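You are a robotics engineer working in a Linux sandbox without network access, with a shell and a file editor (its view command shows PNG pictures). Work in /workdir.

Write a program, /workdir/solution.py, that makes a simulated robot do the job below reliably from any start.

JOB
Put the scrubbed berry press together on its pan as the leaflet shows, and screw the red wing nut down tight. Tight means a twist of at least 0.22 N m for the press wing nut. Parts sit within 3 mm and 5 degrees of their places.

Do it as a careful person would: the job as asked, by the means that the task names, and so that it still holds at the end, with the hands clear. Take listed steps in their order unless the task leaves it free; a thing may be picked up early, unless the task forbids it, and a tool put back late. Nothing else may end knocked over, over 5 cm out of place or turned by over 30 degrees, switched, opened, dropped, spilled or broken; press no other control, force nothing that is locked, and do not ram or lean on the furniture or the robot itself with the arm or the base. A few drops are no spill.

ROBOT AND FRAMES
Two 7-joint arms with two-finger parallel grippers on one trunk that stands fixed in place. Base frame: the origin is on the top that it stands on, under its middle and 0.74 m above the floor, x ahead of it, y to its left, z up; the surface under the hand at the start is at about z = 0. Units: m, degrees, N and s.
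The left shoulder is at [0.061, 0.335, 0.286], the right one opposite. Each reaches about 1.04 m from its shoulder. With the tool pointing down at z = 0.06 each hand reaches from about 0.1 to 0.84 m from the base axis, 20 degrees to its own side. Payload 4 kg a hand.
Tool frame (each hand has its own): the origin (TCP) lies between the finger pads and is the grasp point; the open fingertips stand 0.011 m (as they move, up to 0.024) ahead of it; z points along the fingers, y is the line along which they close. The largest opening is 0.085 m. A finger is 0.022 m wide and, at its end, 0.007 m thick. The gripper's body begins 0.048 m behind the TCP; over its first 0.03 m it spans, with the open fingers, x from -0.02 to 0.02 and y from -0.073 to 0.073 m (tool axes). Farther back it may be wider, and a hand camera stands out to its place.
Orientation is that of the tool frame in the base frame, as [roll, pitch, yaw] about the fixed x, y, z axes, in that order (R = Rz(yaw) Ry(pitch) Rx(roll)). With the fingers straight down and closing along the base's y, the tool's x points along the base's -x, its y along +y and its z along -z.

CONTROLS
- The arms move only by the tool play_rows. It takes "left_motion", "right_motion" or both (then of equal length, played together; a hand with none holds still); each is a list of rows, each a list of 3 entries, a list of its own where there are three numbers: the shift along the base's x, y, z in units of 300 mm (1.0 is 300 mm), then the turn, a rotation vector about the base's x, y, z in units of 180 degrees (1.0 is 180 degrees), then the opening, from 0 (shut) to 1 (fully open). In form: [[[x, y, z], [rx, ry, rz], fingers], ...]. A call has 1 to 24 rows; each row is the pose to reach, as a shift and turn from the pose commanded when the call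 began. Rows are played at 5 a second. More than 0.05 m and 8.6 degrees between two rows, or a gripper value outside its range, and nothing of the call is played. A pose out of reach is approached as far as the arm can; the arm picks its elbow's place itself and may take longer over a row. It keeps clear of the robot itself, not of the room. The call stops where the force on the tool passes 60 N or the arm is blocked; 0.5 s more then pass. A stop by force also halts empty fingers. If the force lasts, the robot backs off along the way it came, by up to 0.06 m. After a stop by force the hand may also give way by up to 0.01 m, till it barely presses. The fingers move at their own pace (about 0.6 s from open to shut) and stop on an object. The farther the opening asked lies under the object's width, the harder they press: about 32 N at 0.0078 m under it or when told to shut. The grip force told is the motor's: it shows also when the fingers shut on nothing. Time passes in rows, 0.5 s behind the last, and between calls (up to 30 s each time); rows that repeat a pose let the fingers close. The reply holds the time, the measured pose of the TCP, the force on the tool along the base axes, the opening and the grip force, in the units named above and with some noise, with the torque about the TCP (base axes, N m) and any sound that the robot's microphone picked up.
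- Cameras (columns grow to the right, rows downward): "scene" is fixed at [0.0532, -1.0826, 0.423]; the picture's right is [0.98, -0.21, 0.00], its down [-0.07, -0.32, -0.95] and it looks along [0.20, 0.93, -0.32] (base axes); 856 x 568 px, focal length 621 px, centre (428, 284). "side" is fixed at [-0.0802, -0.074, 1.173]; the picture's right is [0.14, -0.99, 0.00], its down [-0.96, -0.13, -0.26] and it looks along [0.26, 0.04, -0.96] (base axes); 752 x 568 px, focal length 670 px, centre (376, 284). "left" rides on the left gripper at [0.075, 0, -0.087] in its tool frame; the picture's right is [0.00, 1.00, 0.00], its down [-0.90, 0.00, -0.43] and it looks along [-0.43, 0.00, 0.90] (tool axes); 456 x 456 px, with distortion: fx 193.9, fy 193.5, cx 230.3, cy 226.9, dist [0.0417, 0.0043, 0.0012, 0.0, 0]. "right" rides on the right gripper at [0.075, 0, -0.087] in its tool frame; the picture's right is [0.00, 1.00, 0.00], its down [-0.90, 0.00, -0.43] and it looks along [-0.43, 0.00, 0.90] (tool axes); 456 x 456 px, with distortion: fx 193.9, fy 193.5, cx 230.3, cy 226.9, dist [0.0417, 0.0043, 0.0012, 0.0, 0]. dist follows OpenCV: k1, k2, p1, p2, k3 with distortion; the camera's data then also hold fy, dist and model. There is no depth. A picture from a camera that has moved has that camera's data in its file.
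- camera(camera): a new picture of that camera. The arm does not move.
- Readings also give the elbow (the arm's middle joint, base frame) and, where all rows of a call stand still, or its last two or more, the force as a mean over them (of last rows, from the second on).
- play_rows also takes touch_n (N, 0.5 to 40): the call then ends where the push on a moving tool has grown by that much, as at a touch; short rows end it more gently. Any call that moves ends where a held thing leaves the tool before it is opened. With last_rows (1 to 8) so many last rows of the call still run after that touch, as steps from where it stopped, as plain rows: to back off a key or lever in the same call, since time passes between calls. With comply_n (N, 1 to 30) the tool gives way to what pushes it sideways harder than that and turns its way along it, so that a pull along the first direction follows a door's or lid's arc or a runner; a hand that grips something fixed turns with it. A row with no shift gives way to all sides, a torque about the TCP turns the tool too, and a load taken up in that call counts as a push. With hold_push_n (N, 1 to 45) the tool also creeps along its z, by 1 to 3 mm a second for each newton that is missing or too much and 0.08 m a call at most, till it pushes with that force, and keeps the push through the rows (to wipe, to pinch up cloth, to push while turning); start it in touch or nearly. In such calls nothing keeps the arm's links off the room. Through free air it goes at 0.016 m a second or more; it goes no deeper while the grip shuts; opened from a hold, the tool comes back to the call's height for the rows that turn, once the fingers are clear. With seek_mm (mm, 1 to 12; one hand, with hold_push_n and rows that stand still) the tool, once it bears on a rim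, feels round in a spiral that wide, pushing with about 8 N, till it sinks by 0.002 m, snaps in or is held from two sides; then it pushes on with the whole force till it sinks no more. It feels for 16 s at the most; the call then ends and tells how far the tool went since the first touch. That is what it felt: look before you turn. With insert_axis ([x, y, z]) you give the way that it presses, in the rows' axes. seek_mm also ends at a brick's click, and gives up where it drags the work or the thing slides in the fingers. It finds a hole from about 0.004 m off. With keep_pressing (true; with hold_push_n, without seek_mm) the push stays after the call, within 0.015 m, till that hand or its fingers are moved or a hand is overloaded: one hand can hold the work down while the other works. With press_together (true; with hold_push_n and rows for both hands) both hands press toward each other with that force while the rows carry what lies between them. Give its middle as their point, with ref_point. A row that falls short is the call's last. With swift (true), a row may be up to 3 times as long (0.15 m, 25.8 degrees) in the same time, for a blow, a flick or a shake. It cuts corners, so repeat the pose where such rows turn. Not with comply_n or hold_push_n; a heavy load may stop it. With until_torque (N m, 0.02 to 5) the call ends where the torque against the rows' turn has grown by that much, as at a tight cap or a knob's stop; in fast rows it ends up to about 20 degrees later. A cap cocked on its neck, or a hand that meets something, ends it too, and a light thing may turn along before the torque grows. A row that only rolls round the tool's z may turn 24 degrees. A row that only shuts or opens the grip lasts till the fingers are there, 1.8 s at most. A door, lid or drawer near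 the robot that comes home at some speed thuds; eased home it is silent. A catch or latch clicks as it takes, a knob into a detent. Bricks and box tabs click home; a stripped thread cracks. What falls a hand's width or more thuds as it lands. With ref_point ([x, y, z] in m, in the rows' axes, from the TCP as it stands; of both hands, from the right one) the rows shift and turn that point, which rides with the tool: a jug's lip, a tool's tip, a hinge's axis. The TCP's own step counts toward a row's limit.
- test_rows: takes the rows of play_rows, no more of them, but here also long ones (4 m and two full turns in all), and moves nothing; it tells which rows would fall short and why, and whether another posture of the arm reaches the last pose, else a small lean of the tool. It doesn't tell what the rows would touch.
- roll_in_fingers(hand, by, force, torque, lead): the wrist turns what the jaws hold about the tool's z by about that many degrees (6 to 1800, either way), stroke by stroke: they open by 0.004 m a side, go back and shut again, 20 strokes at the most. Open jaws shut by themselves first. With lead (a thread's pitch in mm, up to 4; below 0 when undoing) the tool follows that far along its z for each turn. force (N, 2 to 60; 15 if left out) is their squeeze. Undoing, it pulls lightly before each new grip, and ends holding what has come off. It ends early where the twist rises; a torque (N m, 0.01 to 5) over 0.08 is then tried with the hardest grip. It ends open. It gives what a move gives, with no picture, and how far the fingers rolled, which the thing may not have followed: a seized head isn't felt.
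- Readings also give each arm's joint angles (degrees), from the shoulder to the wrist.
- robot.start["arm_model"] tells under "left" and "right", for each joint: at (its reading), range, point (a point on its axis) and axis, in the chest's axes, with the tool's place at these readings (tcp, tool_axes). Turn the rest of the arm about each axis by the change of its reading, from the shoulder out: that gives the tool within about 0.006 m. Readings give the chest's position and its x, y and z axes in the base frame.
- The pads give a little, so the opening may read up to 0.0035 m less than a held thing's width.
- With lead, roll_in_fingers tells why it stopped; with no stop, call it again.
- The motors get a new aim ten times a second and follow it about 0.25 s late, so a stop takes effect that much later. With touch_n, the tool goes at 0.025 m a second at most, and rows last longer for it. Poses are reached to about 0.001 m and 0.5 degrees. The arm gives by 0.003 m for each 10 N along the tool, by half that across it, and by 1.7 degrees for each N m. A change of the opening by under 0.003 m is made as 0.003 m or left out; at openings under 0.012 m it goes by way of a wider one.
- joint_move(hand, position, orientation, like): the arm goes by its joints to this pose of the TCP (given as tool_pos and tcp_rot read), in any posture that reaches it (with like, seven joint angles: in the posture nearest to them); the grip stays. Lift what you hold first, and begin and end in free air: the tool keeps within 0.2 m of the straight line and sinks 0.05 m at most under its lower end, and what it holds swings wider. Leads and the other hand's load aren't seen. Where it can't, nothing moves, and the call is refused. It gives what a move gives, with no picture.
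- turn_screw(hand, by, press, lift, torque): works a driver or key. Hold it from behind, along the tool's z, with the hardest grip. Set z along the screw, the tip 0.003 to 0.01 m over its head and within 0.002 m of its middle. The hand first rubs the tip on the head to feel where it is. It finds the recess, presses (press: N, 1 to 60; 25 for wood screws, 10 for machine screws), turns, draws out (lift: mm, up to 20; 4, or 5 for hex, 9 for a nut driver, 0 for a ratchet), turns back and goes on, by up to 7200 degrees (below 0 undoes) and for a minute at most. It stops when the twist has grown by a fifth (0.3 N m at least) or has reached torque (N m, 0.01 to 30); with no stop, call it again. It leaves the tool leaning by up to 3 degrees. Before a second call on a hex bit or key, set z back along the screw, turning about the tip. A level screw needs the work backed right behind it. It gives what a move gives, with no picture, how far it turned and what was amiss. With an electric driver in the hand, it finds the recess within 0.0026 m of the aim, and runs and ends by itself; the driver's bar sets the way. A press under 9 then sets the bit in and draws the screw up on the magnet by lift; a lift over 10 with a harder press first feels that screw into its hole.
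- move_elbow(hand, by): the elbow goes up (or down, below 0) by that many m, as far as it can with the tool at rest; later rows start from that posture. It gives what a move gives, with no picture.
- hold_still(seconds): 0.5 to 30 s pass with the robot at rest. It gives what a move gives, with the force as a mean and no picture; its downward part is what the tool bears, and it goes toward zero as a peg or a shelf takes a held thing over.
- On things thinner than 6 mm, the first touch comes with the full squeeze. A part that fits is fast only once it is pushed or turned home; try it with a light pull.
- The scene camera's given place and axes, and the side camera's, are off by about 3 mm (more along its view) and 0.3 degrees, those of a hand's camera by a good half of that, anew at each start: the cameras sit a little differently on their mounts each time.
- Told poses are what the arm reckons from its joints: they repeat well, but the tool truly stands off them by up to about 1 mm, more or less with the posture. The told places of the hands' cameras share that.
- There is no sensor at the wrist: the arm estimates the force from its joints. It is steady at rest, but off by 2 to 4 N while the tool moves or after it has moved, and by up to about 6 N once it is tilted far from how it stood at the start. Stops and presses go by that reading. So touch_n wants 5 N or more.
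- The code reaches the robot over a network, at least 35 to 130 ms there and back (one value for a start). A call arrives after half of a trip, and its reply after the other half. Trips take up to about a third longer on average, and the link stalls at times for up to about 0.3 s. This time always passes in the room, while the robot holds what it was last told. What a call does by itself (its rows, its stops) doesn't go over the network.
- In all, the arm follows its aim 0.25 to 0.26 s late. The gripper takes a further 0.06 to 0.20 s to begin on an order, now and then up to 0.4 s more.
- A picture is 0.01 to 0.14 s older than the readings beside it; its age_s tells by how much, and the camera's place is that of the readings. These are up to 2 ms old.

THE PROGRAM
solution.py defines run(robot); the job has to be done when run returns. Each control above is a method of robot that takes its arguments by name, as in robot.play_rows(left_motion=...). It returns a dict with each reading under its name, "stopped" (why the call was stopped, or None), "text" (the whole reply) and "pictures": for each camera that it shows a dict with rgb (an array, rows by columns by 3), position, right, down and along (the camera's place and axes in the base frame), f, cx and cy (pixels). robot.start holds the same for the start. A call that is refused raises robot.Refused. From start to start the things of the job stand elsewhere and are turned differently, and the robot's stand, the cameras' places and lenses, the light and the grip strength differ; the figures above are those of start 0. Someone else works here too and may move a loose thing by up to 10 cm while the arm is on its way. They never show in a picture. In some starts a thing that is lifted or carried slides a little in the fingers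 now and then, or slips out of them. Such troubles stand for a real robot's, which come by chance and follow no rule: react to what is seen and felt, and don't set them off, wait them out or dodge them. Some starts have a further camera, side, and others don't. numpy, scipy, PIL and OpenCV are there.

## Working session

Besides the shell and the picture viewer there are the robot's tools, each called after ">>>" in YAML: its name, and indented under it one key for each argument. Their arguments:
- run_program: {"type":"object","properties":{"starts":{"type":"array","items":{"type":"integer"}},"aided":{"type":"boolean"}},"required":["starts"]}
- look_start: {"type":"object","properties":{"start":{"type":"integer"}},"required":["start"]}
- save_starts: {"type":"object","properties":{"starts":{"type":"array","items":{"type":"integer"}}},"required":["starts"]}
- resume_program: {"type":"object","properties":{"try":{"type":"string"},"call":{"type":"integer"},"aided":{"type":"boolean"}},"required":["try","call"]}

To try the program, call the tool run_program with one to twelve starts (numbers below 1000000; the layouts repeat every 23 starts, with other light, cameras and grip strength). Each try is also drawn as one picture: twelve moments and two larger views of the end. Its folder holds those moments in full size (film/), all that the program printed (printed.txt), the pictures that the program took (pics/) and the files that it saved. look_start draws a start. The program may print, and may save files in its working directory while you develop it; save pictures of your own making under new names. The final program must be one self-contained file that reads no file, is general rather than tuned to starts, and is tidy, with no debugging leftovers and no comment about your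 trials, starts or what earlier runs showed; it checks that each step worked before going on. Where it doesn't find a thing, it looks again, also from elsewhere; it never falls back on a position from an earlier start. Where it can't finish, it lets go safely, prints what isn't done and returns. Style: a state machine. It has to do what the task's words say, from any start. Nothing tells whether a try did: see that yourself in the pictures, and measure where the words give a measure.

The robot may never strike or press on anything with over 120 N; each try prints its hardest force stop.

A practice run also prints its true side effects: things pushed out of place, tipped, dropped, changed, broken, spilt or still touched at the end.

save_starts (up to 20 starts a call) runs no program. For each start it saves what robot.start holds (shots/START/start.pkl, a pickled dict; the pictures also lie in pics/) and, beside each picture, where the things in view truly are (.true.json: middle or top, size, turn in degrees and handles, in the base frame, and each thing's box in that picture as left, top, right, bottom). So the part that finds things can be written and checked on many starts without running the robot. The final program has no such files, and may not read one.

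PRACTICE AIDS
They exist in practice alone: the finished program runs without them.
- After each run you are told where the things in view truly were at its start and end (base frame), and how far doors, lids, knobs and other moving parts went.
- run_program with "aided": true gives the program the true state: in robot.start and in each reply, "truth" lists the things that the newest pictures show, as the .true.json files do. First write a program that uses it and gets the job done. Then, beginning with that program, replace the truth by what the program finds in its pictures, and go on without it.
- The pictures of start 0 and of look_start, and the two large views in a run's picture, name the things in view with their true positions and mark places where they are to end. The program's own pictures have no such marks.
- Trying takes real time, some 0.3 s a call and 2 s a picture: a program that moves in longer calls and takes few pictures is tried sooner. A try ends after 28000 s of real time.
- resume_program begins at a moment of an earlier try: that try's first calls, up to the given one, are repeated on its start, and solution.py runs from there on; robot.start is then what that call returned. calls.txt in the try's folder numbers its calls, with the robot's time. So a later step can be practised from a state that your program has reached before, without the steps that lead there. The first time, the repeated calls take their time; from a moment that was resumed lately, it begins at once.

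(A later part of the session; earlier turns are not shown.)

View /workdir/v/side0.png

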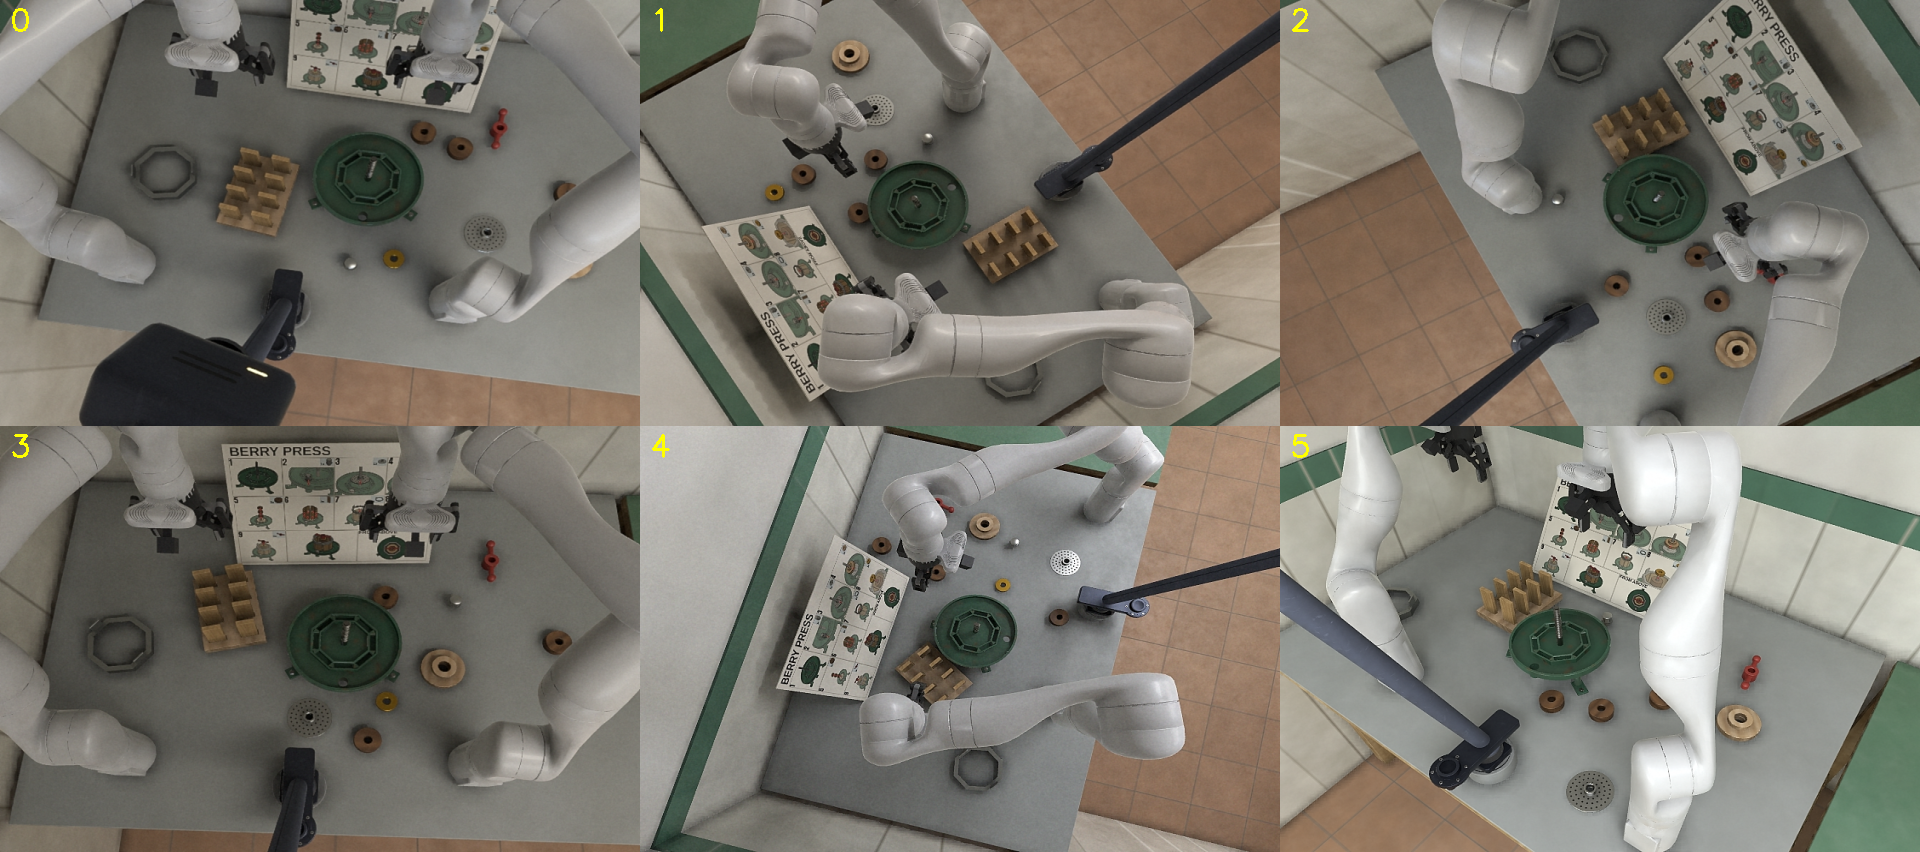

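View /workdir/v/scene0.png

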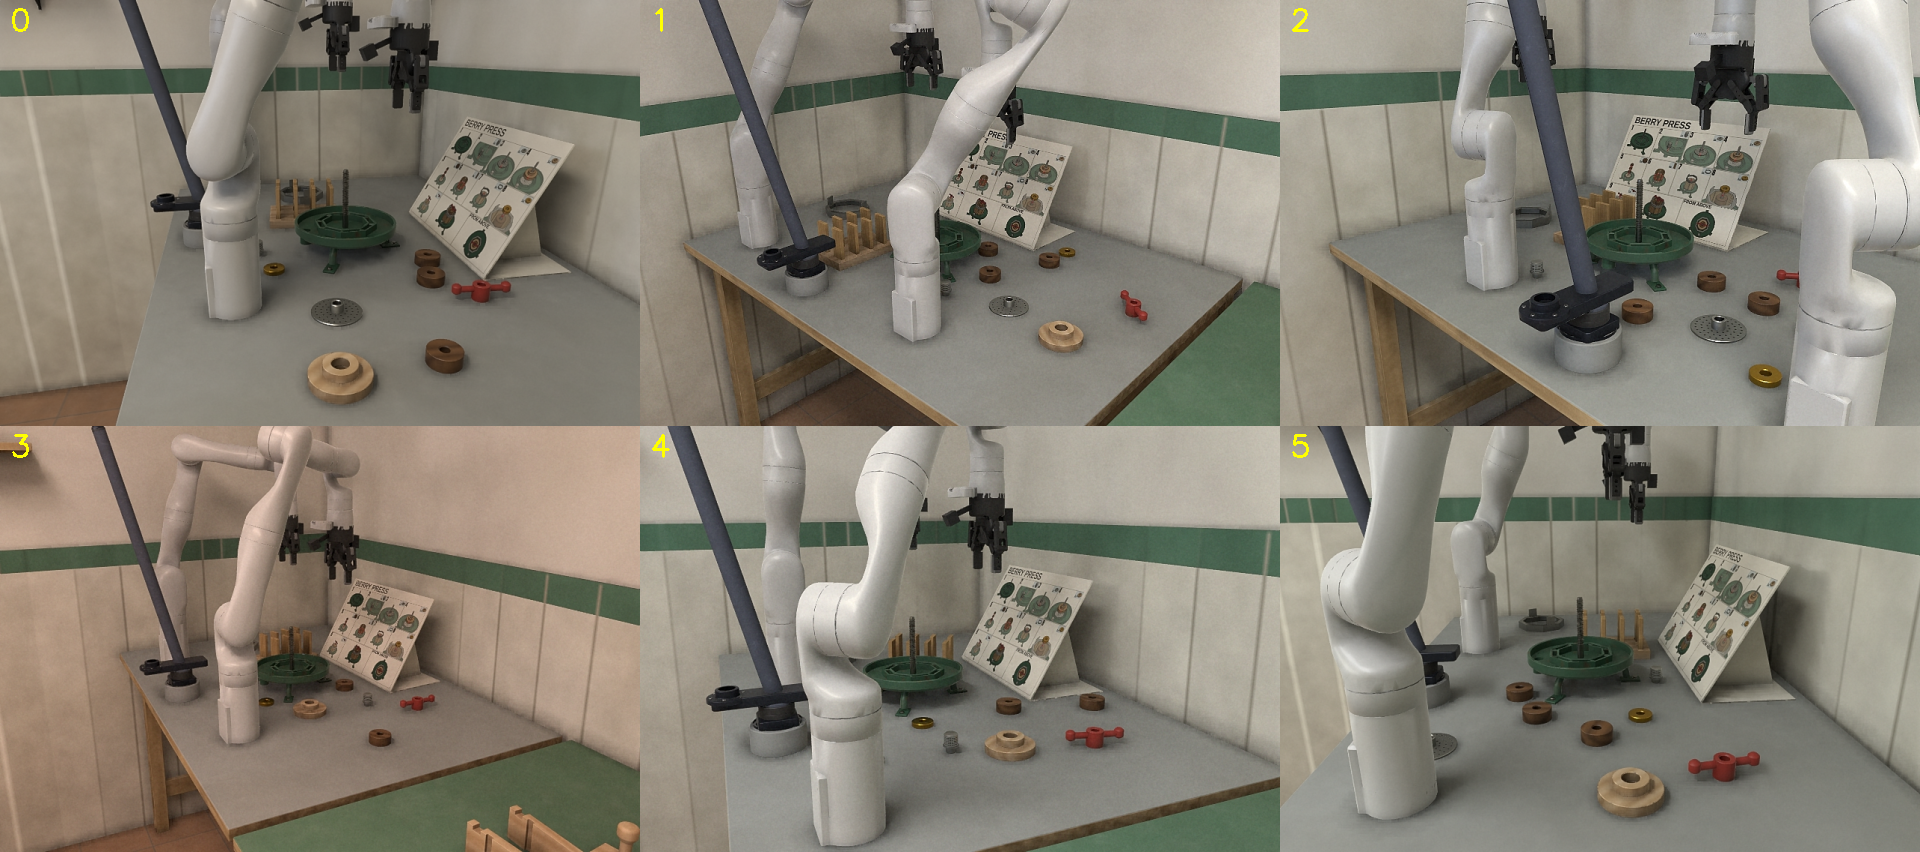

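```bash
cd /workdir && cat > /tmp/a.py <<'E'
import pickle, json, numpy as np, cv2
for s in range(23):
    t=json.load(open(f'shots/{s}/pics/000_scene.true.json'))['things']
    st=[x for x in t if x['name']=='oak stave']
    c=np.mean([x['centre'] for x in st],0)
    o=f"{s}: rack {c[0]:.3f},{c[1]:.3f} y{st[0]['yaw']:.0f} n{len(st)} {st[0]['size']}|"
    for x in t:
        if x['name']!='oak stave': o+=f" {x['name'].split()[-2][:3]}({x['centre'][0]:.2f},{x['centre'][1]:.2f})"
    print(o)
    print('    ',{x['name']:x['size'] for x in t} if s<3 else hash(str(sorted({x['name']:x['size'] for x in t}.items()))))
E
python3 /tmp/a.py
```

```text
0: rack 0.261,0.099 y-98 n8 [0.036, 0.01, 0.095]| out(0.12,-0.12) dra(0.23,-0.39) pre(0.19,-0.56) spa(0.47,-0.23) spa(0.44,-0.32) spa(0.35,-0.56) thr(0.14,-0.20) bas(0.29,0.31)
     {'outlet strainer': [0.029, 0.029, 0.036], 'drain plate': [0.09, 0.09, 0.02], 'wooden press plate': [0.09, 0.09, 0.03], 'spacer block': [0.054, 0.054, 0.022], 'thrust collar': [0.044, 0.044, 0.01], 'oak stave': [0.036, 0.01, 0.095], 'basket hoop': [0.13, 0.13, 0.044]}
1: rack 0.193,0.074 y-91 n8 [0.036, 0.01, 0.095]| out(0.20,-0.27) dra(0.26,-0.41) pre(0.23,-0.57) spa(0.50,-0.35) spa(0.44,-0.19) spa(0.33,-0.29) thr(0.58,-0.35) bas(0.37,0.34)
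     {'outlet strainer': [0.029, 0.029, 0.036], 'drain plate': [0.09, 0.09, 0.02], 'wooden press plate': [0.09, 0.09, 0.03], 'spacer block': [0.054, 0.054, 0.022], 'thrust collar': [0.044, 0.044, 0.01], 'oak stave': [0.036, 0.01, 0.095], 'basket hoop': [0.13, 0.13, 0.044]}
2: rack 0.381,0.357 y-89 n8 [0.036, 0.01, 0.095]| out(0.13,0.28) dra(0.20,-0.10) pre(0.30,-0.23) spa(0.14,0.03) spa(0.32,-0.11) spa(0.34,0.01) thr(0.13,-0.22) bas(0.34,0.60)
     {'outlet strainer': [0.029, 0.029, 0.036], 'drain plate': [0.09, 0.09, 0.02], 'wooden press plate': [0.09, 0.09, 0.03], 'spacer block': [0.054, 0.054, 0.022], 'thrust collar': [0.044, 0.044, 0.01], 'oak stave': [0.036, 0.01, 0.095], 'basket hoop': [0.13, 0.13, 0.044]}
3: rack 0.402,0.168 y-76 n8 [0.036, 0.01, 0.095]| out(0.44,-0.31) dra(0.15,-0.01) pre(0.27,-0.28) spa(0.45,-0.16) spa(0.10,-0.13) spa(0.34,-0.52) thr(0.19,-0.17) bas(0.31,0.39)
     5444631690951305862
4: rack 0.392,0.337 y-122 n8 [0.036, 0.01, 0.095]| out(0.28,-0.15) dra(0.12,-0.12) pre(0.38,-0.18) spa(0.47,0.01) spa(0.10,0.06) spa(0.65,-0.04) thr(0.28,-0.00) bas(0.20,0.58)
     5444631690951305862
5: rack 0.402,0.278 y-92 n8 [0.036, 0.01, 0.095]| out(0.48,0.06) dra(0.06,-0.20) pre(0.37,-0.35) spa(0.33,-0.19) spa(0.19,0.00) spa(0.23,-0.10) thr(0.42,-0.11) bas(0.21,0.55)
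     5444631690951305862
6: rack 0.243,0.258 y-84 n8 [0.036, 0.01, 0.095]| out(0.04,-0.17) dra(0.28,-0.12) pre(0.22,-0.33) spa(0.07,0.08) spa(0.33,-0.34) spa(0.44,-0.11) thr(0.41,-0.27) bas(0.33,0.44)
     5444631690951305862
7: rack 0.368,0.099 y-83 n8 [0.036, 0.01, 0.095]| out(0.28,-0.23) dra(0.14,-0.20) pre(0.14,-0.47) spa(0.15,0.07) spa(0.44,-0.18) spa(0.46,-0.36) thr(0.25,-0.31) bas(0.33,0.39)
     5444631690951305862
8: rack 0.205,0.223 y-89 n8 [0.036, 0.01, 0.095]| out(0.20,-0.15) dra(0.16,-0.05) pre(0.35,-0.44) spa(0.47,-0.11) spa(0.52,-0.23) spa(0.43,0.07) thr(0.41,-0.29) bas(0.43,0.35)
     5444631690951305862
9: rack 0.242,0.116 y-73 n8 [0.036, 0.01, 0.095]| out(0.29,-0.41) dra(0.28,-0.28) pre(0.59,-0.31) spa(0.47,-0.49) spa(0.14,-0.20) spa(0.30,-0.60) thr(0.43,-0.21) bas(0.36,0.32)
     5444631690951305862
10: rack 0.242,0.180 y-91 n8 [0.036, 0.01, 0.095]| out(0.15,0.05) dra(0.17,-0.16) pre(0.24,-0.56) spa(0.55,-0.33) spa(0.30,-0.36) spa(0.19,-0.38) thr(0.43,-0.47) bas(0.40,0.33)
     5444631690951305862
11: rack 0.214,0.081 y-75 n8 [0.036, 0.01, 0.095]| out(0.45,-0.14) dra(0.18,-0.31) pre(0.41,-0.54) spa(0.10,-0.07) spa(0.21,-0.51) spa(0.32,-0.40) thr(0.32,-0.25) bas(0.36,0.27)
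     5444631690951305862
12: rack 0.309,0.161 y-117 n8 [0.036, 0.01, 0.095]| out(0.17,-0.16) dra(0.34,-0.30) pre(0.24,-0.47) spa(0.44,-0.12) spa(0.10,-0.04) spa(0.22,-0.31) thr(0.52,-0.47) bas(0.27,0.42)
     5444631690951305862
13: rack 0.284,0.294 y-99 n8 [0.036, 0.01, 0.095]| out(0.31,-0.18) dra(0.11,-0.04) pre(0.45,-0.37) spa(0.44,-0.02) spa(0.36,-0.25) spa(0.54,-0.18) thr(0.46,-0.17) bas(0.25,0.49)
     5444631690951305862
14: rack 0.176,0.207 y-88 n8 [0.036, 0.01, 0.095]| out(0.40,-0.22) dra(0.19,-0.23) pre(0.27,-0.45) spa(0.41,-0.29) spa(0.57,-0.28) spa(0.12,-0.08) thr(0.37,-0.48) bas(0.39,0.41)
     5444631690951305862
15: rack 0.316,0.212 y-91 n8 [0.036, 0.01, 0.095]| out(0.17,0.13) dra(0.15,-0.03) pre(0.20,-0.41) spa(0.15,-0.22) spa(0.37,-0.50) spa(0.47,-0.29) thr(0.36,-0.23) bas(0.27,0.44)
     5444631690951305862
16: rack 0.253,0.198 y-90 n8 [0.036, 0.01, 0.095]| out(0.20,-0.39) dra(0.29,-0.29) pre(0.32,-0.48) spa(0.17,-0.04) spa(0.49,-0.28) spa(0.11,-0.12) thr(0.46,-0.19) bas(0.25,0.39)
     5444631690951305862
17: rack 0.371,0.386 y-82 n8 [0.036, 0.01, 0.095]| out(0.14,0.12) dra(0.13,-0.00) pre(0.14,-0.21) spa(0.28,-0.01) spa(0.42,-0.00) spa(0.28,-0.11) thr(0.40,-0.18) bas(0.33,0.58)
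     5444631690951305862
18: rack 0.356,0.208 y-89 n8 [0.036, 0.01, 0.095]| out(0.32,-0.28) dra(0.12,0.04) pre(0.41,-0.44) spa(0.39,-0.21) spa(0.22,-0.22) spa(0.54,-0.31) thr(0.52,-0.43) bas(0.47,0.40)
     5444631690951305862
19: rack 0.258,0.410 y-91 n8 [0.036, 0.01, 0.095]| out(0.20,0.07) dra(0.09,-0.12) pre(0.23,-0.28) spa(0.63,-0.14) spa(0.49,0.01) spa(0.13,0.17) thr(0.41,-0.19) bas(0.27,0.60)
     5444631690951305862
20: rack 0.338,0.364 y-94 n8 [0.036, 0.01, 0.095]| out(0.26,-0.20) dra(0.15,-0.04) pre(0.16,-0.18) spa(0.28,-0.03) spa(0.43,-0.00) spa(0.39,-0.21) thr(0.53,-0.12) bas(0.42,0.62)
     5444631690951305862
21: rack 0.353,0.286 y-86 n8 [0.036, 0.01, 0.095]| out(0.11,0.03) dra(0.36,-0.39) pre(0.16,-0.22) spa(0.21,-0.42) spa(0.60,-0.36) spa(0.15,-0.08) thr(0.36,-0.21) bas(0.42,0.46)
     5444631690951305862
22: rack 0.211,0.108 y-66 n8 [0.036, 0.01, 0.095]| out(0.46,-0.15) dra(0.16,-0.24) pre(0.18,-0.47) spa(0.33,-0.43) spa(0.21,-0.34) spa(0.39,-0.22) thr(0.34,-0.32) bas(0.37,0.34)
     5444631690951305862
```

>>> look_start:
  start: 5

```text
time_s: 0.0
left_tool_pos: [0.4875, 0.4676, 0.3255]
left_tcp_rot: [179.9, 0.1, 179.9]
left_wrist_force: [0.0, 0.0, 0.0]
left_ft_torque: [0.0, 0.0, 0.0]
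left_gripper_width: 0.0851
left_grip_force: 0.1
left_joint angles: [20.1, 26.0, 60.4, 81.2, -22.5, 85.5, -140.5]
left_elbow: [0.241, 0.273, 0.6611]
right_tool_pos: [0.3758, -0.0044, 0.3929]
right_tcp_rot: [180.0, -0.1, -180.0]
right_wrist_force: [0.0, 0.0, 0.0]
right_ft_torque: [0.0, 0.0, 0.0]
right_gripper_width: 0.0851
right_grip_force: 0.0
right_joint angles: [45.5, 19.5, -0.2, 66.9, 0.0, 93.7, 134.3]
right_elbow: [0.162, -0.234, 0.6829]
chest position: [0.0001, 0.0001, 0.2855]
chest axes: [[1.0, 0.0, 0.0], [0.0, 1.0, 0.0], [0.0, 0.0, 1.0]]
pictures: runs/003_start5/pics/000_scene.png, runs/003_start5/pics/000_right.png, runs/003_start5/pics/000_left.png, runs/003_start5/pics/000_side.png
```

```bash
cd /workdir && mkdir -p dev && cat > dev/geo.py <<'E'
import numpy as np, cv2, pickle, json
def ray(p,uv):
    uv=np.atleast_2d(np.array(uv,float))
    K=np.array([[p['f'],0,p['cx']],[0,p.get('fy',p['f']),p['cy']],[0,0,1]])
    n=cv2.undistortPoints(uv.reshape(-1,1,2),K,np.array(p.get('dist',np.zeros(5)),float)).reshape(-1,2)
    return n[:,:1]*np.array(p['right'])+n[:,1:]*np.array(p['down'])+np.array(p['along'])
def onz(p,uv,z):
    d=ray(p,uv); o=np.array(p['position'])
    return o+d*((z-o[2])/d[:,2:])
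def proj(p,X):
    X=np.atleast_2d(X)-np.array(p['position'])
    c=X@np.array([p['right'],p['down'],p['along']]).T
    K=np.array([[p['f'],0,p['cx']],[0,p.get('fy',p['f']),p['cy']],[0,0,1]])
    return cv2.projectPoints(c.reshape(-1,1,3),np.zeros(3),np.zeros(3),K,np.array(p.get('dist',np.zeros(5)),float))[0].reshape(-1,2)
def tri(obs):
    A=np.zeros((3,3));b=np.zeros(3)
    for p,uv in obs:
        d=ray(p,uv)[0];d/=np.linalg.norm(d);M=np.eye(3)-np.outer(d,d)
        A+=M;b+=M@np.array(p['position'])
    return np.linalg.solve(A,b)
E
cd dev && python3 -c "
from geo import *
P=pickle.load(open('../shots/0/start.pkl','rb'))['pictures']
print(onz(P['side'],[(338,117),(555,150)],0))
print(onz(P['scene'],[(651,368)],0))
b=onz(P['side'],[(338,117),(555,150)],0)
d=ray(P['scene'],(768,192))[0];o=P['scene']['position'];u=b[0]-b[1]
print(o+d*((b[1]-o)@u)/(d@u))
print(tri([(P['scene'],(462,227)),(P['side'],(438,216))]))
"
```

```text
[[ 0.55909453  0.08979072  0.        ]
 [ 0.54693539 -0.33360582  0.        ]]
[[ 0.55930344 -0.32710375  0.        ]]
[ 0.69958576 -0.33798964  0.26339437]
[ 0.31436675 -0.11901553  0.17967912]
```

View /workdir/runs/003_start5/pics/000_side.png

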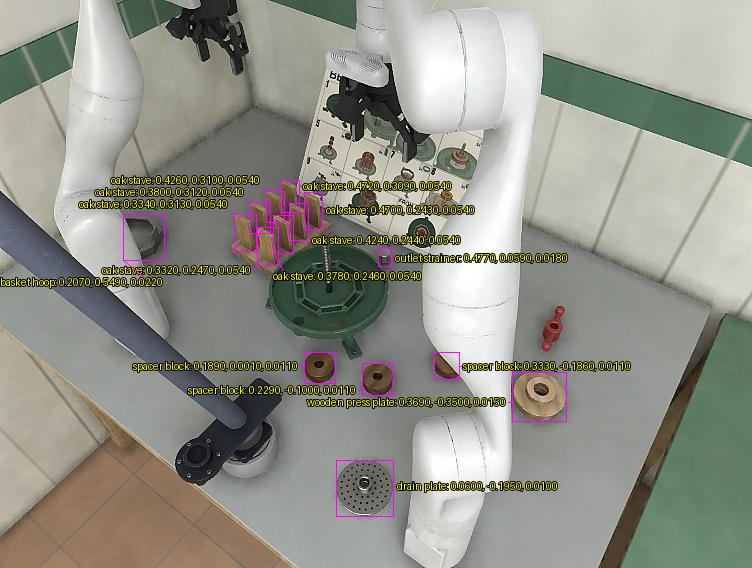

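```bash
cd /workdir && cat > dev/xlib.py <<'E'
import numpy as np, pickle, time, os
from scipy.spatial.transform import Rotation as Rot
DOWN=np.diag([-1.,1,-1])
def rz(a): return Rot.from_euler('z',a,degrees=True).as_matrix()
def ry(a): return Rot.from_euler('y',a,degrees=True).as_matrix()
def rx(a): return Rot.from_euler('x',a,degrees=True).as_matrix()
class X:
    def __init__(s,robot):
        s.r=robot; s.last=robot.start; s.n=0
        s.p={};s.R={};s.g={}
        for h in('left','right'):
            s.sync(h); s.g[h]=min(1,s.last[h+'_gripper_width']/0.085)
    def pose(s,h):
        return np.array(s.last[h+'_tool_pos']),Rot.from_euler('xyz',s.last[h+'_tcp_rot'],degrees=True).as_matrix()
    def sync(s,h): s.p[h],s.R[h]=s.pose(h)
    def show(s,h,tag=''):
        l=s.last
        print(tag,'t',l['time_s'],l[h+'_tool_pos'],l[h+'_tcp_rot'],'F',l[h+'_wrist_force'],'T',l[h+'_ft_torque'],'w',l[h+'_gripper_width'],l[h+'_grip_force'],l[h+'_joint angles'],l['stopped'])
    def move(s,h,p=None,R=None,g=None,step=0.04,astep=8,n=None,hold=0,quiet=False,**kw):
        p=s.p[h] if p is None else np.array(p,float); R=s.R[h] if R is None else R
        if g is not None: s.g[h]=g
        d=p-s.p[h]; w=Rot.from_matrix(R@s.R[h].T).as_rotvec(degrees=True)
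        N=n or max(1,int(np.ceil(max(np.linalg.norm(d)/step,np.linalg.norm(w)/astep))))
        k=0
        while k<N:
            m=min(24-hold,N-k)
            rows=[[(d*i/N/0.3).tolist(),(w*i/N/180).tolist(),s.g[h]] for i in range(1,m+1)]
            k+=m
            if k==N: rows+=[rows[-1]]*hold
            s.last=s.r.play_rows(**{h+'_motion':rows},**kw)
            if s.last['stopped']:
                s.sync(h); s.show(h,'STOP'); return s.last
        s.p[h]=p; s.R[h]=R
        if kw.get('hold_push_n') or kw.get('comply_n'): s.sync(h)
        if not quiet: s.show(h,'move '+str(np.round(p,4)))
        return s.last
    def jmove(s,h,p,R,like=None):
        kw={} if like is None else {'like':like}
        s.last=s.r.joint_move(hand=h,position=list(map(float,p)),orientation=Rot.from_matrix(R).as_euler('xyz',degrees=True).tolist(),**kw)
        s.p[h]=np.array(p,float);s.R[h]=R
        s.show(h,'jmove '+str(np.round(p,4)))
    def shot(s,c,name=None):
        r=s.r.camera(camera=c); s.last=r
        pickle.dump(r,open(f'{name or "shot"}_{s.n:03d}_{c}.pkl','wb')); s.n+=1
        return r['pictures'][c]
E
cat > dev/x1.py <<'E'
def run(robot):
    x=X(robot)
    print(os.getcwd(), os.listdir('.'))
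    print(robot.start.get('truth'))
    r=x.move('left',[0.3,0.4,0.4]); print(r['text'], list(r.keys()), list(r['pictures'].keys()))
    h='right'
    x.move(h,[0.42,-0.12,0.36],rz(90)@DOWN)
    x.move(h,[0.42,-0.12,0.36],rz(179)@DOWN)
    R=ry(-35)@rz(180)@DOWN
    x.move(h,[0.55,-0.12,0.33],R)
    up=np.array([0.485,0,0.875]); nrm=np.array([-0.875,0,0.485])
    ys=[0.04,-0.065,-0.17,-0.275]
    for v in (0.17,0.09,0.03):
        for y in ys:
            p=np.array([0.553+(y+0.12)*0.029,y,0])+up*v+nrm*0.045
            x.move(h,p,R,touch_n=None) if False else x.move(h,p,R)
            x.shot(h,'leaf')
        ys=ys[::-1]
    x.move(h,x.p[h]+[0,0,0.25])
    print(x.last['text'])
E
cat dev/xlib.py dev/x1.py > solution.py
```

```text
(no output)
```

>>> run_program:
  starts: [0]
  aided: true

```text
start 0: the program ran to its end; ended at 28 s after 29 calls; force stops 0; side effects: none; picture: runs/004_start0/film.png
truly, at the start (base frame, m): outlet strainer middle [0.116, -0.115, 0.018], turned -11.0 degrees; drain plate middle [0.23, -0.389, 0.01], turned -20.0 degrees; wooden press plate middle [0.192, -0.564, 0.015], turned 39.0 degrees; spacer block middle [0.468, -0.235, 0.011], turned -9.0 degrees; spacer block middle [0.437, -0.318, 0.011], turned -116.0 degrees; spacer block middle [0.349, -0.556, 0.011], turned -2.0 degrees; thrust collar middle [0.143, -0.203, 0.005], turned 23.0 degrees; oak stave middle [0.197, 0.141, 0.054], turned -98.0 degrees; oak stave middle [0.243, 0.135, 0.054], turned -98.0 degrees; oak stave middle [0.288, 0.128, 0.054], turned -98.0 degrees; oak stave middle [0.334, 0.122, 0.054], turned -98.0 degrees; oak stave middle [0.188, 0.076, 0.054], turned -98.0 degrees; oak stave middle [0.234, 0.069, 0.054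], turned -98.0 degrees; oak stave middle [0.279, 0.063, 0.054], turned -98.0 degrees; oak stave middle [0.325, 0.057, 0.054], turned -98.0 degrees; basket hoop middle [0.286, 0.307, 0.022], turned -79.0 degrees
truly, at the end (base frame, m): outlet strainer middle [0.116, -0.115, 0.018], turned -11.0 degrees; drain plate middle [0.23, -0.389, 0.01], turned -20.0 degrees; wooden press plate middle [0.192, -0.564, 0.015], turned 39.0 degrees; spacer block middle [0.468, -0.235, 0.011], turned -9.0 degrees; spacer block middle [0.437, -0.318, 0.011], turned -116.0 degrees; spacer block middle [0.349, -0.556, 0.011], turned -2.0 degrees; thrust collar middle [0.143, -0.203, 0.005], turned 23.0 degrees; oak stave middle [0.197, 0.141, 0.054], turned -98.0 degrees; oak stave middle [0.243, 0.135, 0.054], turned -98.0 degrees; oak stave middle [0.288, 0.128, 0.054], turned -98.0 degrees; oak stave middle [0.334, 0.122, 0.054], turned -98.0 degrees; oak stave middle [0.188, 0.076, 0.054], turned -98.0 degrees; oak stave middle [0.234, 0.069, 0.054], turned -98.0 degrees; oak stave middle [0.279, 0.063, 0.054], turned -98.0 degrees; oak stave middle [0.325, 0.057, 0.054], turned -98.0 degrees; basket hoop middle [0.286, 0.307, 0.022], turned -79.0 degrees
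.2, 0.4] T [0.44, -0.16, 0.15] w 0.0851 0.0 [-24.1, 74.1, -93.2, 121.9, 100.6, 87.9, 163.4] None
move [ 0.5558 -0.17    0.1006] t 15.7 [0.5188, -0.0888, 0.1039] [-154.3, 3.3, -96.7] F [-2.2, -3.4, 0.4] T [0.3, -0.32, 0.38] w 0.0851 0.2 [-7.4, 73.8, -89.8, 111.5, 100.1, 90.2, 158.0] None
move [ 0.5589 -0.065   0.1006] t 17.7 [0.5229, 0.0156, 0.1042] [-154.3, 3.4, -96.6] F [-2.0, -2.3, -0.1] T [0.23, -0.37, 0.22] w 0.0851 0.1 [7.3, 74.8, -87.1, 97.2, 100.4, 91.4, 158.4] None
move [0.5619 0.04   0.1006] t 18.9 [0.5252, 0.1202, 0.1036] [-154.4, 3.2, -96.7] F [0.6, -3.1, 1.0] T [0.41, 0.01, 0.06] w 0.0851 0.0 [21.8, 76.5, -84.4, 78.4, 101.1, 91.7, 163.2] None
move [0.5328 0.04   0.0481] t 20.7 [0.4965, 0.121, 0.0505] [-154.3, 3.4, -96.6] F [0.1, -3.1, 1.9] T [0.27, 0.03, 0.43] w 0.0851 0.1 [22.6, 80.5, -81.9, 84.2, 104.6, 90.1, 155.6] None
move [ 0.5298 -0.065   0.0481] t 22.7 [0.4935, 0.0168, 0.0517] [-154.3, 3.4, -96.6] F [-1.9, -3.8, -0.9] T [0.44, -0.42, 0.4] w 0.0851 0.0 [9.1, 78.7, -83.0, 102.7, 104.7, 90.2, 150.3] None
move [ 0.5267 -0.17    0.0481] t 23.9 [0.4936, -0.0606, 0.0562] [-155.1, 5.8, -101.4] F [19.2, 42.5, 0.9] T [-0.61, 0.31, -3.73] w 0.0835 0.0 [-1.8, 77.4, -84.5, 113.4, 104.5, 89.1, 144.9] None
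STOP t 25.3 [0.4941, -0.0595, 0.0679] [-158.7, 15.6, -99.0] F [6.3, 17.2, 4.0] T [-1.45, 0.76, -0.45] w 0.0851 0.0 [-10.8, 76.5, -86.6, 118.1, 106.0, 77.4, 147.0] stopped in row 3 (right hand): the arm was blocked (hand on something outside); the commanded pose is now the measured one
move [ 0.4941 -0.0595  0.3179] t 28.1 [0.4929, -0.0559, 0.309] [-156.8, 15.4, -98.2] F [0.3, -1.9, 1.0] T [0.19, 0.1, 0.18] w 0.0851 0.0 [-13.2, 55.7, -107.9, 99.3, 78.7, 89.6, 165.9] None
time_s: 28.1
left_tool_pos: [0.3003, 0.4002, 0.3998]
left_tcp_rot: [180.0, 0.1, -179.9]
left_wrist_force: [-0.1, 0.0, 0.8]
left_ft_torque: [0.0, 0.21, -0.03]
left_gripper_width: 0.0851
left_grip_force: 0.0
left_joint angles: [51.2, -17.8, 47.2, 98.6, 13.0, 93.6, 175.4]
left_elbow: [-0.0122, 0.432, 0.6881]
right_tool_pos: [0.4929, -0.0559, 0.309]
right_tcp_rot: [-156.8, 15.4, -98.2]
right_wrist_force: [0.3, -1.9, 1.0]
right_ft_torque: [0.19, 0.1, 0.18]
right_gripper_width: 0.0851
right_grip_force: 0.0
right_joint angles: [-13.2, 55.7, -107.9, 99.3, 78.7, 89.6, 165.9]
right_elbow: [0.392, -0.422, 0.5282]
right joints allow a turn about the tool's z of: [360.0, -10.0]
chest position: [-0.0, -0.0001, 0.2859]
chest axes: [[1.0, 0.0, 0.0], [0.0, 1.0, 0.0], [0.0, 0.0, 1.0]]
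stops so far: 1
```

```bash
cd /workdir; ls runs/004_start0 runs/004_start0/pics runs/004_start0/film; cut -c1-900 runs/004_start0/printed.txt | head -50; cat runs/004_start0/calls.txt | cut -c1-200 | head -20
```

```text
runs/004_start0:
calls.txt
film
film.png
leaf_000_right.pkl
leaf_001_right.pkl
leaf_002_right.pkl
leaf_003_right.pkl
leaf_004_right.pkl
leaf_005_right.pkl
leaf_006_right.pkl
leaf_007_right.pkl
leaf_008_right.pkl
leaf_009_right.pkl
leaf_010_right.pkl
leaf_011_right.pkl
pics
printed.txt
solution.py

runs/004_start0/film:
00_0s.png
01_6s.png
02_6s.png
03_11s.png
04_11s.png
05_18s.png
06_18s.png
07_23s.png
08_23s.png
09_28s.png
10_28s.png
11_28s.png

runs/004_start0/pics:
000_left.json
000_left.png
000_right.json
000_right.png
000_scene.json
000_scene.png
000_side.json
000_side.png
007_right.json
007_right.png
010_right.json
010_right.png
012_right.json
012_right.png
014_right.json
014_right.png
016_right.json
016_right.png
018_right.json
018_right.png
021_right.json
021_right.png
023_right.json
023_right.png
025_right.json
025_right.png
028_right.json
028_right.png
030_right.json
030_right.png
032_right.json
032_right.png
/workdir/runs/004_start0 ['.link', 'solution.py', 'printed.txt', 'pics']
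[{'name': 'outlet strainer', 'centre': [0.116, -0.115, 0.018], 'size': [0.029, 0.029, 0.036], 'yaw': -11.0, 'tilt': 0, 'foot_top_z': [0.0, 0.036]}, {'name': 'drain plate', 'centre': [0.23, -0.389, 0.01], 'size': [0.09, 0.09, 0.02], 'yaw': -20.0, 'tilt': 0, 'foot_top_z': [0.0, 0.02]}, {'name': 'wooden press plate', 'centre': [0.192, -0.564, 0.015], 'size': [0.09, 0.09, 0.03], 'yaw': 39.0, 'tilt': 0, 'foot_top_z': [0.0, 0.03]}, {'name': 'spacer block', 'centre': [0.468, -0.235, 0.011], 'size': [0.054, 0.054, 0.022], 'yaw': -9.0, 'tilt': 0, 'foot_top_z': [0.0, 0.022]}, {'name': 'spacer block', 'centre': [0.437, -0.318, 0.011], 'size': [0.054, 0.054, 0.022], 'yaw': -116.0, 'tilt': 0, 'foot_top_z': [0.0, 0.022]}, {'name': 'spacer block', 'centre': [0.349, -0.556, 0.011], 'size': [0.054, 0.054, 0.022], 'yaw': -2.0, 'tilt': 0, 'foot_top_z': [0.0, 0.022]}, {'name': 'thrust collar', 'centre': [0.
move [0.3 0.4 0.4] t 2.7 [0.3004, 0.4003, 0.3997] [-179.7, 0.1, -180.0] F [0.9, -0.3, 0.6] T [-0.07, 0.23, 0.09] w 0.0851 0.1 [51.5, -18.0, 47.6, 98.5, 12.9, 93.6, 175.5] None
time_s: 2.7
left_tool_pos: [0.3004, 0.4003, 0.3997]
left_tcp_rot: [-179.7, 0.1, -180.0]
left_wrist_force: [0.9, -0.3, 0.6]
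left_ft_torque: [-0.07, 0.23, 0.09]
left_gripper_width: 0.0851
left_grip_force: 0.1
left_joint angles: [51.5, -18.0, 47.6, 98.5, 12.9, 93.6, 175.5]
left_elbow: [-0.0119, 0.433, 0.6881]
right_tool_pos: [0.4191, -0.1896, 0.3284]
right_tcp_rot: [180.0, 0.1, -180.0]
right_wrist_force: [0.0, 0.0, 0.1]
right_ft_torque: [0.0, -0.02, -0.01]
right_gripper_width: 0.0851
right_grip_force: 0.0
right_joint angles: [-25.8, 22.0, -67.0, 89.3, 20.4, 82.2, 137.5]
right_elbow: [0.1931, -0.405, 0.6781]
left joints allow a turn about the tool's z of: [50.0, -360.0]
chest position: [-0.0, -0.0001, 0.2859]
chest axes: [[1.0, 0.0, 0.0], [0.0, 1.0, 0.0], [0.0, 0.0, 1.0]] ['stopped', 'text', 'time_s', 'left_tool_pos', 'left_tcp_rot', 'left_wrist_force', 'left_ft_torque', 'left_gripper_width', 'left_grip_force', 'left_joint angles', 'left_elbow', 'right_tool_pos', 'right_tcp_rot', 'right_wrist_force', 'right_ft_torque', 'right_gripper_width', 'right_grip_force', 'right_joint angles', 'right_elbow', "left joints allow a turn about the tool's z of", 'chest position', 'chest axes', 'truth', 'pictures'] []
move [ 0.42 -0.12  0.36] t 5.7 [0.4183, -0.1255, 0.3562] [-179.8, 0.2, -97.9] F [0.4, -2.0, 1.9] T [0.3, -0.13, 0.18] w 0.0851 0.0 [-9.4, 57.8, -116.8, 80.5, 58.7, 117.4, 175.4] None
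move [ 0.42 -0.12  0.36] t 6.5 [0.4175, -0.1256, 0.3564] [-179.8, 0.2, -97.4] F [0.5, -1.4, 2.1] T [0.29, -0.02, 0.2] w 0.0851 0.1 [-9.4, 57.7, -116.8, 80.6, 58.6, 117.4, 175.6] None
move [ 0.55 -0.12  0.33] t 7.9 [0.5108, -0.1259, 0.3332] [-154.4, 3.4, -96.6] F [-1.4, -1.3, 0.2] T [0.04, -0.34, 0.22] w 0.0851 0.0 [-8.8, 64.7, -121.5, 94.9, 87.7, 117.4, 175.1] None
move [0.6007 0.04   0.1706] t 9.7 [0.562, 0.0338, 0.1741] [-154.4, 3.3, -96.7] F [-0.6, -2.0, 0.6] T [0.37, -0.1, 0.25] w 0.0851 0.0 [9.1, 69.8, -89.9, 84.3, 95.7, 93.2, 170.1] None
move [ 0.5977 -0.065   0.1706] t 11.0 [0.5583, -0.0718, 0.1745] [-154.2, 3.6, -96.5] F [-1.8, -0.9, -0.1] T [-0.05, -0.41, 0.14] w 0.0851 0.1 [-6.7, 68.9, -94.4, 99.5, 94.5, 91.8, 169.4] None
move [ 0.5946 -0.17    0.1706] t 12.2 [0.5554, -0.1764, 0.1743] [-154.3, 3.6, -96.5] F [-2.0, -1.6, 0.3] T [-0.04, -0.45, 0.14] w 0.0851 0.1 [-22.7, 69.2, -99.0, 109.6, 93.4, 90.0, 174.2] None
move [ 0.5916 -0.275   0.1706] t 13.1 [0.5551, -0.1943, 0.1742] [-154.3, 3.5, -96.6] F [-0.9, -1.0, 1.5] T [0.03, -0.13, 0.12] w 0.0851 0.0 [-25.5, 69.1, -99.4, 110.7, 93.1, 89.4, 175.5] None
move [ 0.5528 -0.275   0.1006] t 14.3 [0.516, -0.1937, 0.1036] [-154.2, 3.5, -96.6] F [-0.6, -3.2, 0.4] T [0.44, -0.16, 0.15] w 0.0851 0.0 [-24.1, 74.1, -93.2, 121.9, 100.6, 87.9, 163.4] None
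move [ 0.5558 -0.17    0.1006] t 15.7 [0.5188, -0.0888, 0.1039] [-154.3, 3.3, -96.7] F [-2.2, -3.4, 0.4] T [0.3, -0.32, 0.38] w 0.0851 0.2 [-7.4, 73.8, -89.8, 111.5, 100.1, 90.2, 158.0] None
move [ 0.5589 -0.065   0.1006] t 17.7 [0.5229, 0.0156, 0.1042] [-154.3, 3.4, -96.6] F [-2.0, -2.3, -0.1] T [0.23, -0.37, 0.22] w 0.0851 0.1 [7.3, 74.8, -87.1, 97.2, 100.4, 91.4, 158.4] None
move [0.5619 0.04   0.1006] t 18.9 [0.5252, 0.1202, 0.1036] [-154.4, 3.2, -96.7] F [0.6, -3.1, 1.0] T [0.41, 0.01, 0.06] w 0.0851 0.0 [21.8, 76.5, -84.4, 78.4, 101.1, 91.7, 163.2] None
move [0.5328 0.04   0.0481] t 20.7 [0.4965, 0.121, 0.0505] [-154.3, 3.4, -96.6] F [0.1, -3.1, 1.9] T [0.27, 0.03, 0.43] w 0.0851 0.1 [22.6, 80.5, -81.9, 84.2, 104.6, 90.1, 155.6] None
move [ 0.5298 -0.065   0.0481] t 22.7 [0.4935, 0.0168, 0.0517] [-154.3, 3.4, -96.6] F [-1.9, -3.8, -0.9] T [0.44, -0.42, 0.4] w 0.0851 0.0 [9.1, 78.7, -83.0, 102.7, 104.7, 90.2, 150.3] None
move [ 0.5267 -0.17    0.0481] t 23.9 [0.4936, -0.0606, 0.0562] [-155.1, 5.8, -101.4] F [19.2, 42.5, 0.9] T [-0.61, 0.31, -3.73] w 0.0835 0.0 [-1.8, 77.4, -84.5, 113.4, 104.5, 89.1, 144.9] None
STOP t 25.3 [0.4941, -0.0595, 0.0679] [-158.7, 15.6, -99.0] F [6.3, 17.2, 4.0] T [-1.45, 0.76, -0.45] w 0.0851 0.0 [-10.8, 76.5, -86.6, 118.1, 106.0, 77.4, 147.0] stopped in row 3 (right hand): the arm was blocked (hand on something outside); the commanded pose is now the measured one
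move [ 0.4941 -0.0595  0.3179] t 28.1 [0.4929, -0.0559, 0.309] [-156.8, 15.4, -98.2] F [0.3, -1.9, 1.0] T [0.19, 0.1, 0.18] w 0.0851 0.0 [-13.2, 55.7, -107.9, 99.3, 78.7, 89.6, 165.9] None
time_s: 28.1
left_tool_pos: [0.3003, 0.4002, 0.3998]
left_tcp_rot: [180.0, 0.1, -179.9]
left_wrist_force: [-0.1, 0.0, 0.8]
left_ft_torque: [0.0, 0.21, -0.03]
left_gripper_width: 0.0851
left_grip_force: 0.0
left_joint angles: [51.2, -17.8, 47.2, 98.6, 13.0, 93.6, 175.4]
left_elbow: [-0.0122, 0.432, 0.6881]
right_tool_pos: [0.4929, -0.0559, 0.309]
right_tcp_rot: [-156.8, 15.4, -98.2]
1 2.7 s play_rows
2 5.7 s play_rows
3 6.5 s play_rows
4 7.9 s play_rows
5 9.7 s play_rows
6 9.8 s camera
7 11.0 s play_rows
8 11.1 s camera
9 12.2 s play_rows
10 12.3 s camera
11 13.1 s play_rows
12 13.1 s camera
13 14.3 s play_rows
14 14.4 s camera
15 15.7 s play_rows
16 15.8 s camera
17 17.7 s play_rows
18 17.8 s camera
19 18.9 s play_rows
20 19.0 s camera
```

View /workdir/runs/004_start0/film.png

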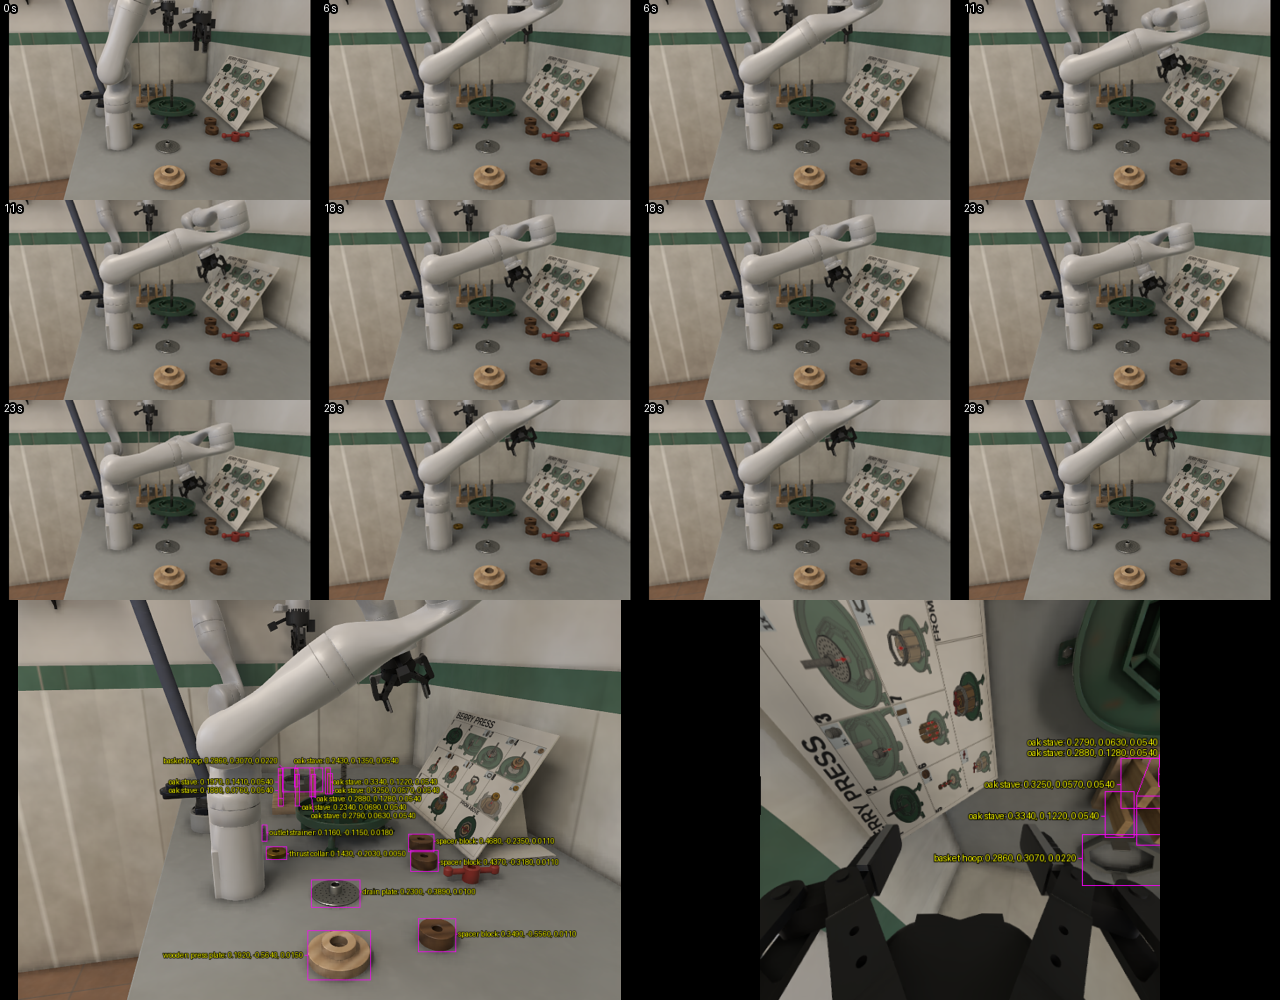

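```bash
cd /workdir && python3 - <<'E'
s=open('dev/xlib.py').read()
s=s.replace("""        if kw.get('hold_push_n') or kw.get('comply_n'): s.sync(h)
""","""        if kw.get('hold_push_n') or kw.get('comply_n'): s.sync(h)
        pm,Rm=s.pose(h)
        if np.linalg.norm(pm-s.p[h])>0.012 or Rot.from_matrix(Rm@s.R[h].T).magnitude()>0.06:
            print('SHORT',s.last['text']); s.sync(h)
""")
open('dev/xlib.py','w').write(s)
E
cat > dev/x1.py <<'E'
def run(robot):
    x=X(robot)
    r=x.move('left',[0.35,0.4,0.4])
    h='right'
    x.move(h,[0.42,-0.12,0.36],rz(-90)@DOWN)
    x.move(h,[0.42,-0.12,0.36],rz(-179)@DOWN)
    R=ry(-35)@rz(180)@DOWN
    x.move(h,[0.55,-0.12,0.33],R)
    up=np.array([0.485,0,0.875]); nrm=np.array([-0.875,0,0.485])
    ys=[0.04,-0.065,-0.17,-0.275]
    for v in (0.14,0.07,0.01):
        for y in ys:
            p=np.array([0.553+(y+0.12)*0.029,y,0])+up*v+nrm*0.045
            x.move(h,p,R,hold=1)
            x.shot(h,'leaf')
        ys=ys[::-1]
    x.move(h,x.p[h]+[0,0,0.25])
    # pan views
    c=np.array([0.314,-0.119,0])
    for a in (180,270,0):
        R=rz(a)@DOWN
        x.move(h,c+[0,0,0.24],R,hold=1); x.shot(h,'pan')
        x.move(h,c+[0,0,0.24]+rz(a)@[0.075,0,0],R,hold=1); x.shot(h,'pan')
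        x.move(h,c+[0,0,0.24]+rz(a)@[-0.075,0,0],R,hold=1); x.shot(h,'pan')
        x.move(h,c+[0,0,0.13]+rz(a)@[-0.075,0,0],R,hold=1); x.shot(h,'pan')
        x.move(h,c+[0,0,0.24]+rz(a)@[-0.075,0,0],R,hold=1)
    print('.'*3000)
E
cat dev/xlib.py dev/x1.py > solution.py
```

```text
(no output)
```

>>> run_program:
  starts: [0]
  aided: true

```text
start 0: the program ran to its end; ended at 60 s after 56 calls; force stops 0; side effects: none; picture: runs/005_start0/film.png
truly, at the start (base frame, m): outlet strainer middle [0.116, -0.115, 0.018], turned -11.0 degrees; drain plate middle [0.23, -0.389, 0.01], turned -20.0 degrees; wooden press plate middle [0.192, -0.564, 0.015], turned 39.0 degrees; spacer block middle [0.468, -0.235, 0.011], turned -9.0 degrees; spacer block middle [0.437, -0.318, 0.011], turned -116.0 degrees; spacer block middle [0.349, -0.556, 0.011], turned -2.0 degrees; thrust collar middle [0.143, -0.203, 0.005], turned 23.0 degrees; oak stave middle [0.197, 0.141, 0.054], turned -98.0 degrees; oak stave middle [0.243, 0.135, 0.054], turned -98.0 degrees; oak stave middle [0.288, 0.128, 0.054], turned -98.0 degrees; oak stave middle [0.334, 0.122, 0.054], turned -98.0 degrees; oak stave middle [0.188, 0.076, 0.054], turned -98.0 degrees; oak stave middle [0.234, 0.069, 0.054], turned -98.0 degrees; oak stave middle [0.279, 0.063, 0.054], turned -98.0 degrees; oak stave middle [0.325, 0.057, 0.054], turned -98.0 degrees; basket hoop middle [0.286, 0.307, 0.022], turned -79.0 degrees
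truly, at the end (base frame, m): outlet strainer middle [0.116, -0.115, 0.018], turned -11.0 degrees; drain plate middle [0.23, -0.389, 0.01], turned -20.0 degrees; wooden press plate middle [0.192, -0.564, 0.015], turned 39.0 degrees; spacer block middle [0.468, -0.235, 0.011], turned -9.0 degrees; spacer block middle [0.437, -0.318, 0.011], turned -116.0 degrees; spacer block middle [0.349, -0.556, 0.011], turned -2.0 degrees; thrust collar middle [0.143, -0.203, 0.005], turned 23.0 degrees; oak stave middle [0.197, 0.141, 0.054], turned -98.0 degrees; oak stave middle [0.243, 0.135, 0.054], turned -98.0 degrees; oak stave middle [0.288, 0.128, 0.054], turned -98.0 degrees; oak stave middle [0.334, 0.122, 0.054], turned -98.0 degrees; oak stave middle [0.188, 0.076, 0.054], turned -98.0 degrees; oak stave middle [0.234, 0.069, 0.054], turned -98.0 degrees; oak stave middle [0.279, 0.063, 0.054], turned -98.0 degrees; oak stave middle [0.325, 0.057, 0.054], turned -98.0 degrees; basket hoop middle [0.286, 0.307, 0.022], turned -79.0 degrees
............................................................................................................................................................................................................................................................................................................................................................................................................................................................................................................................................................................................................................................................................................................................................................................................................................................................................................................................................................................................................................................................................................................................................................................................................................................................................................................................................................................................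.......................................................................................................................................................................................................................................................................................................................................................................................................................................................................................................................................................................................................................................................................................................................................................................................................................................................................................................................................................................................................................................................................................................................................................................................................
```

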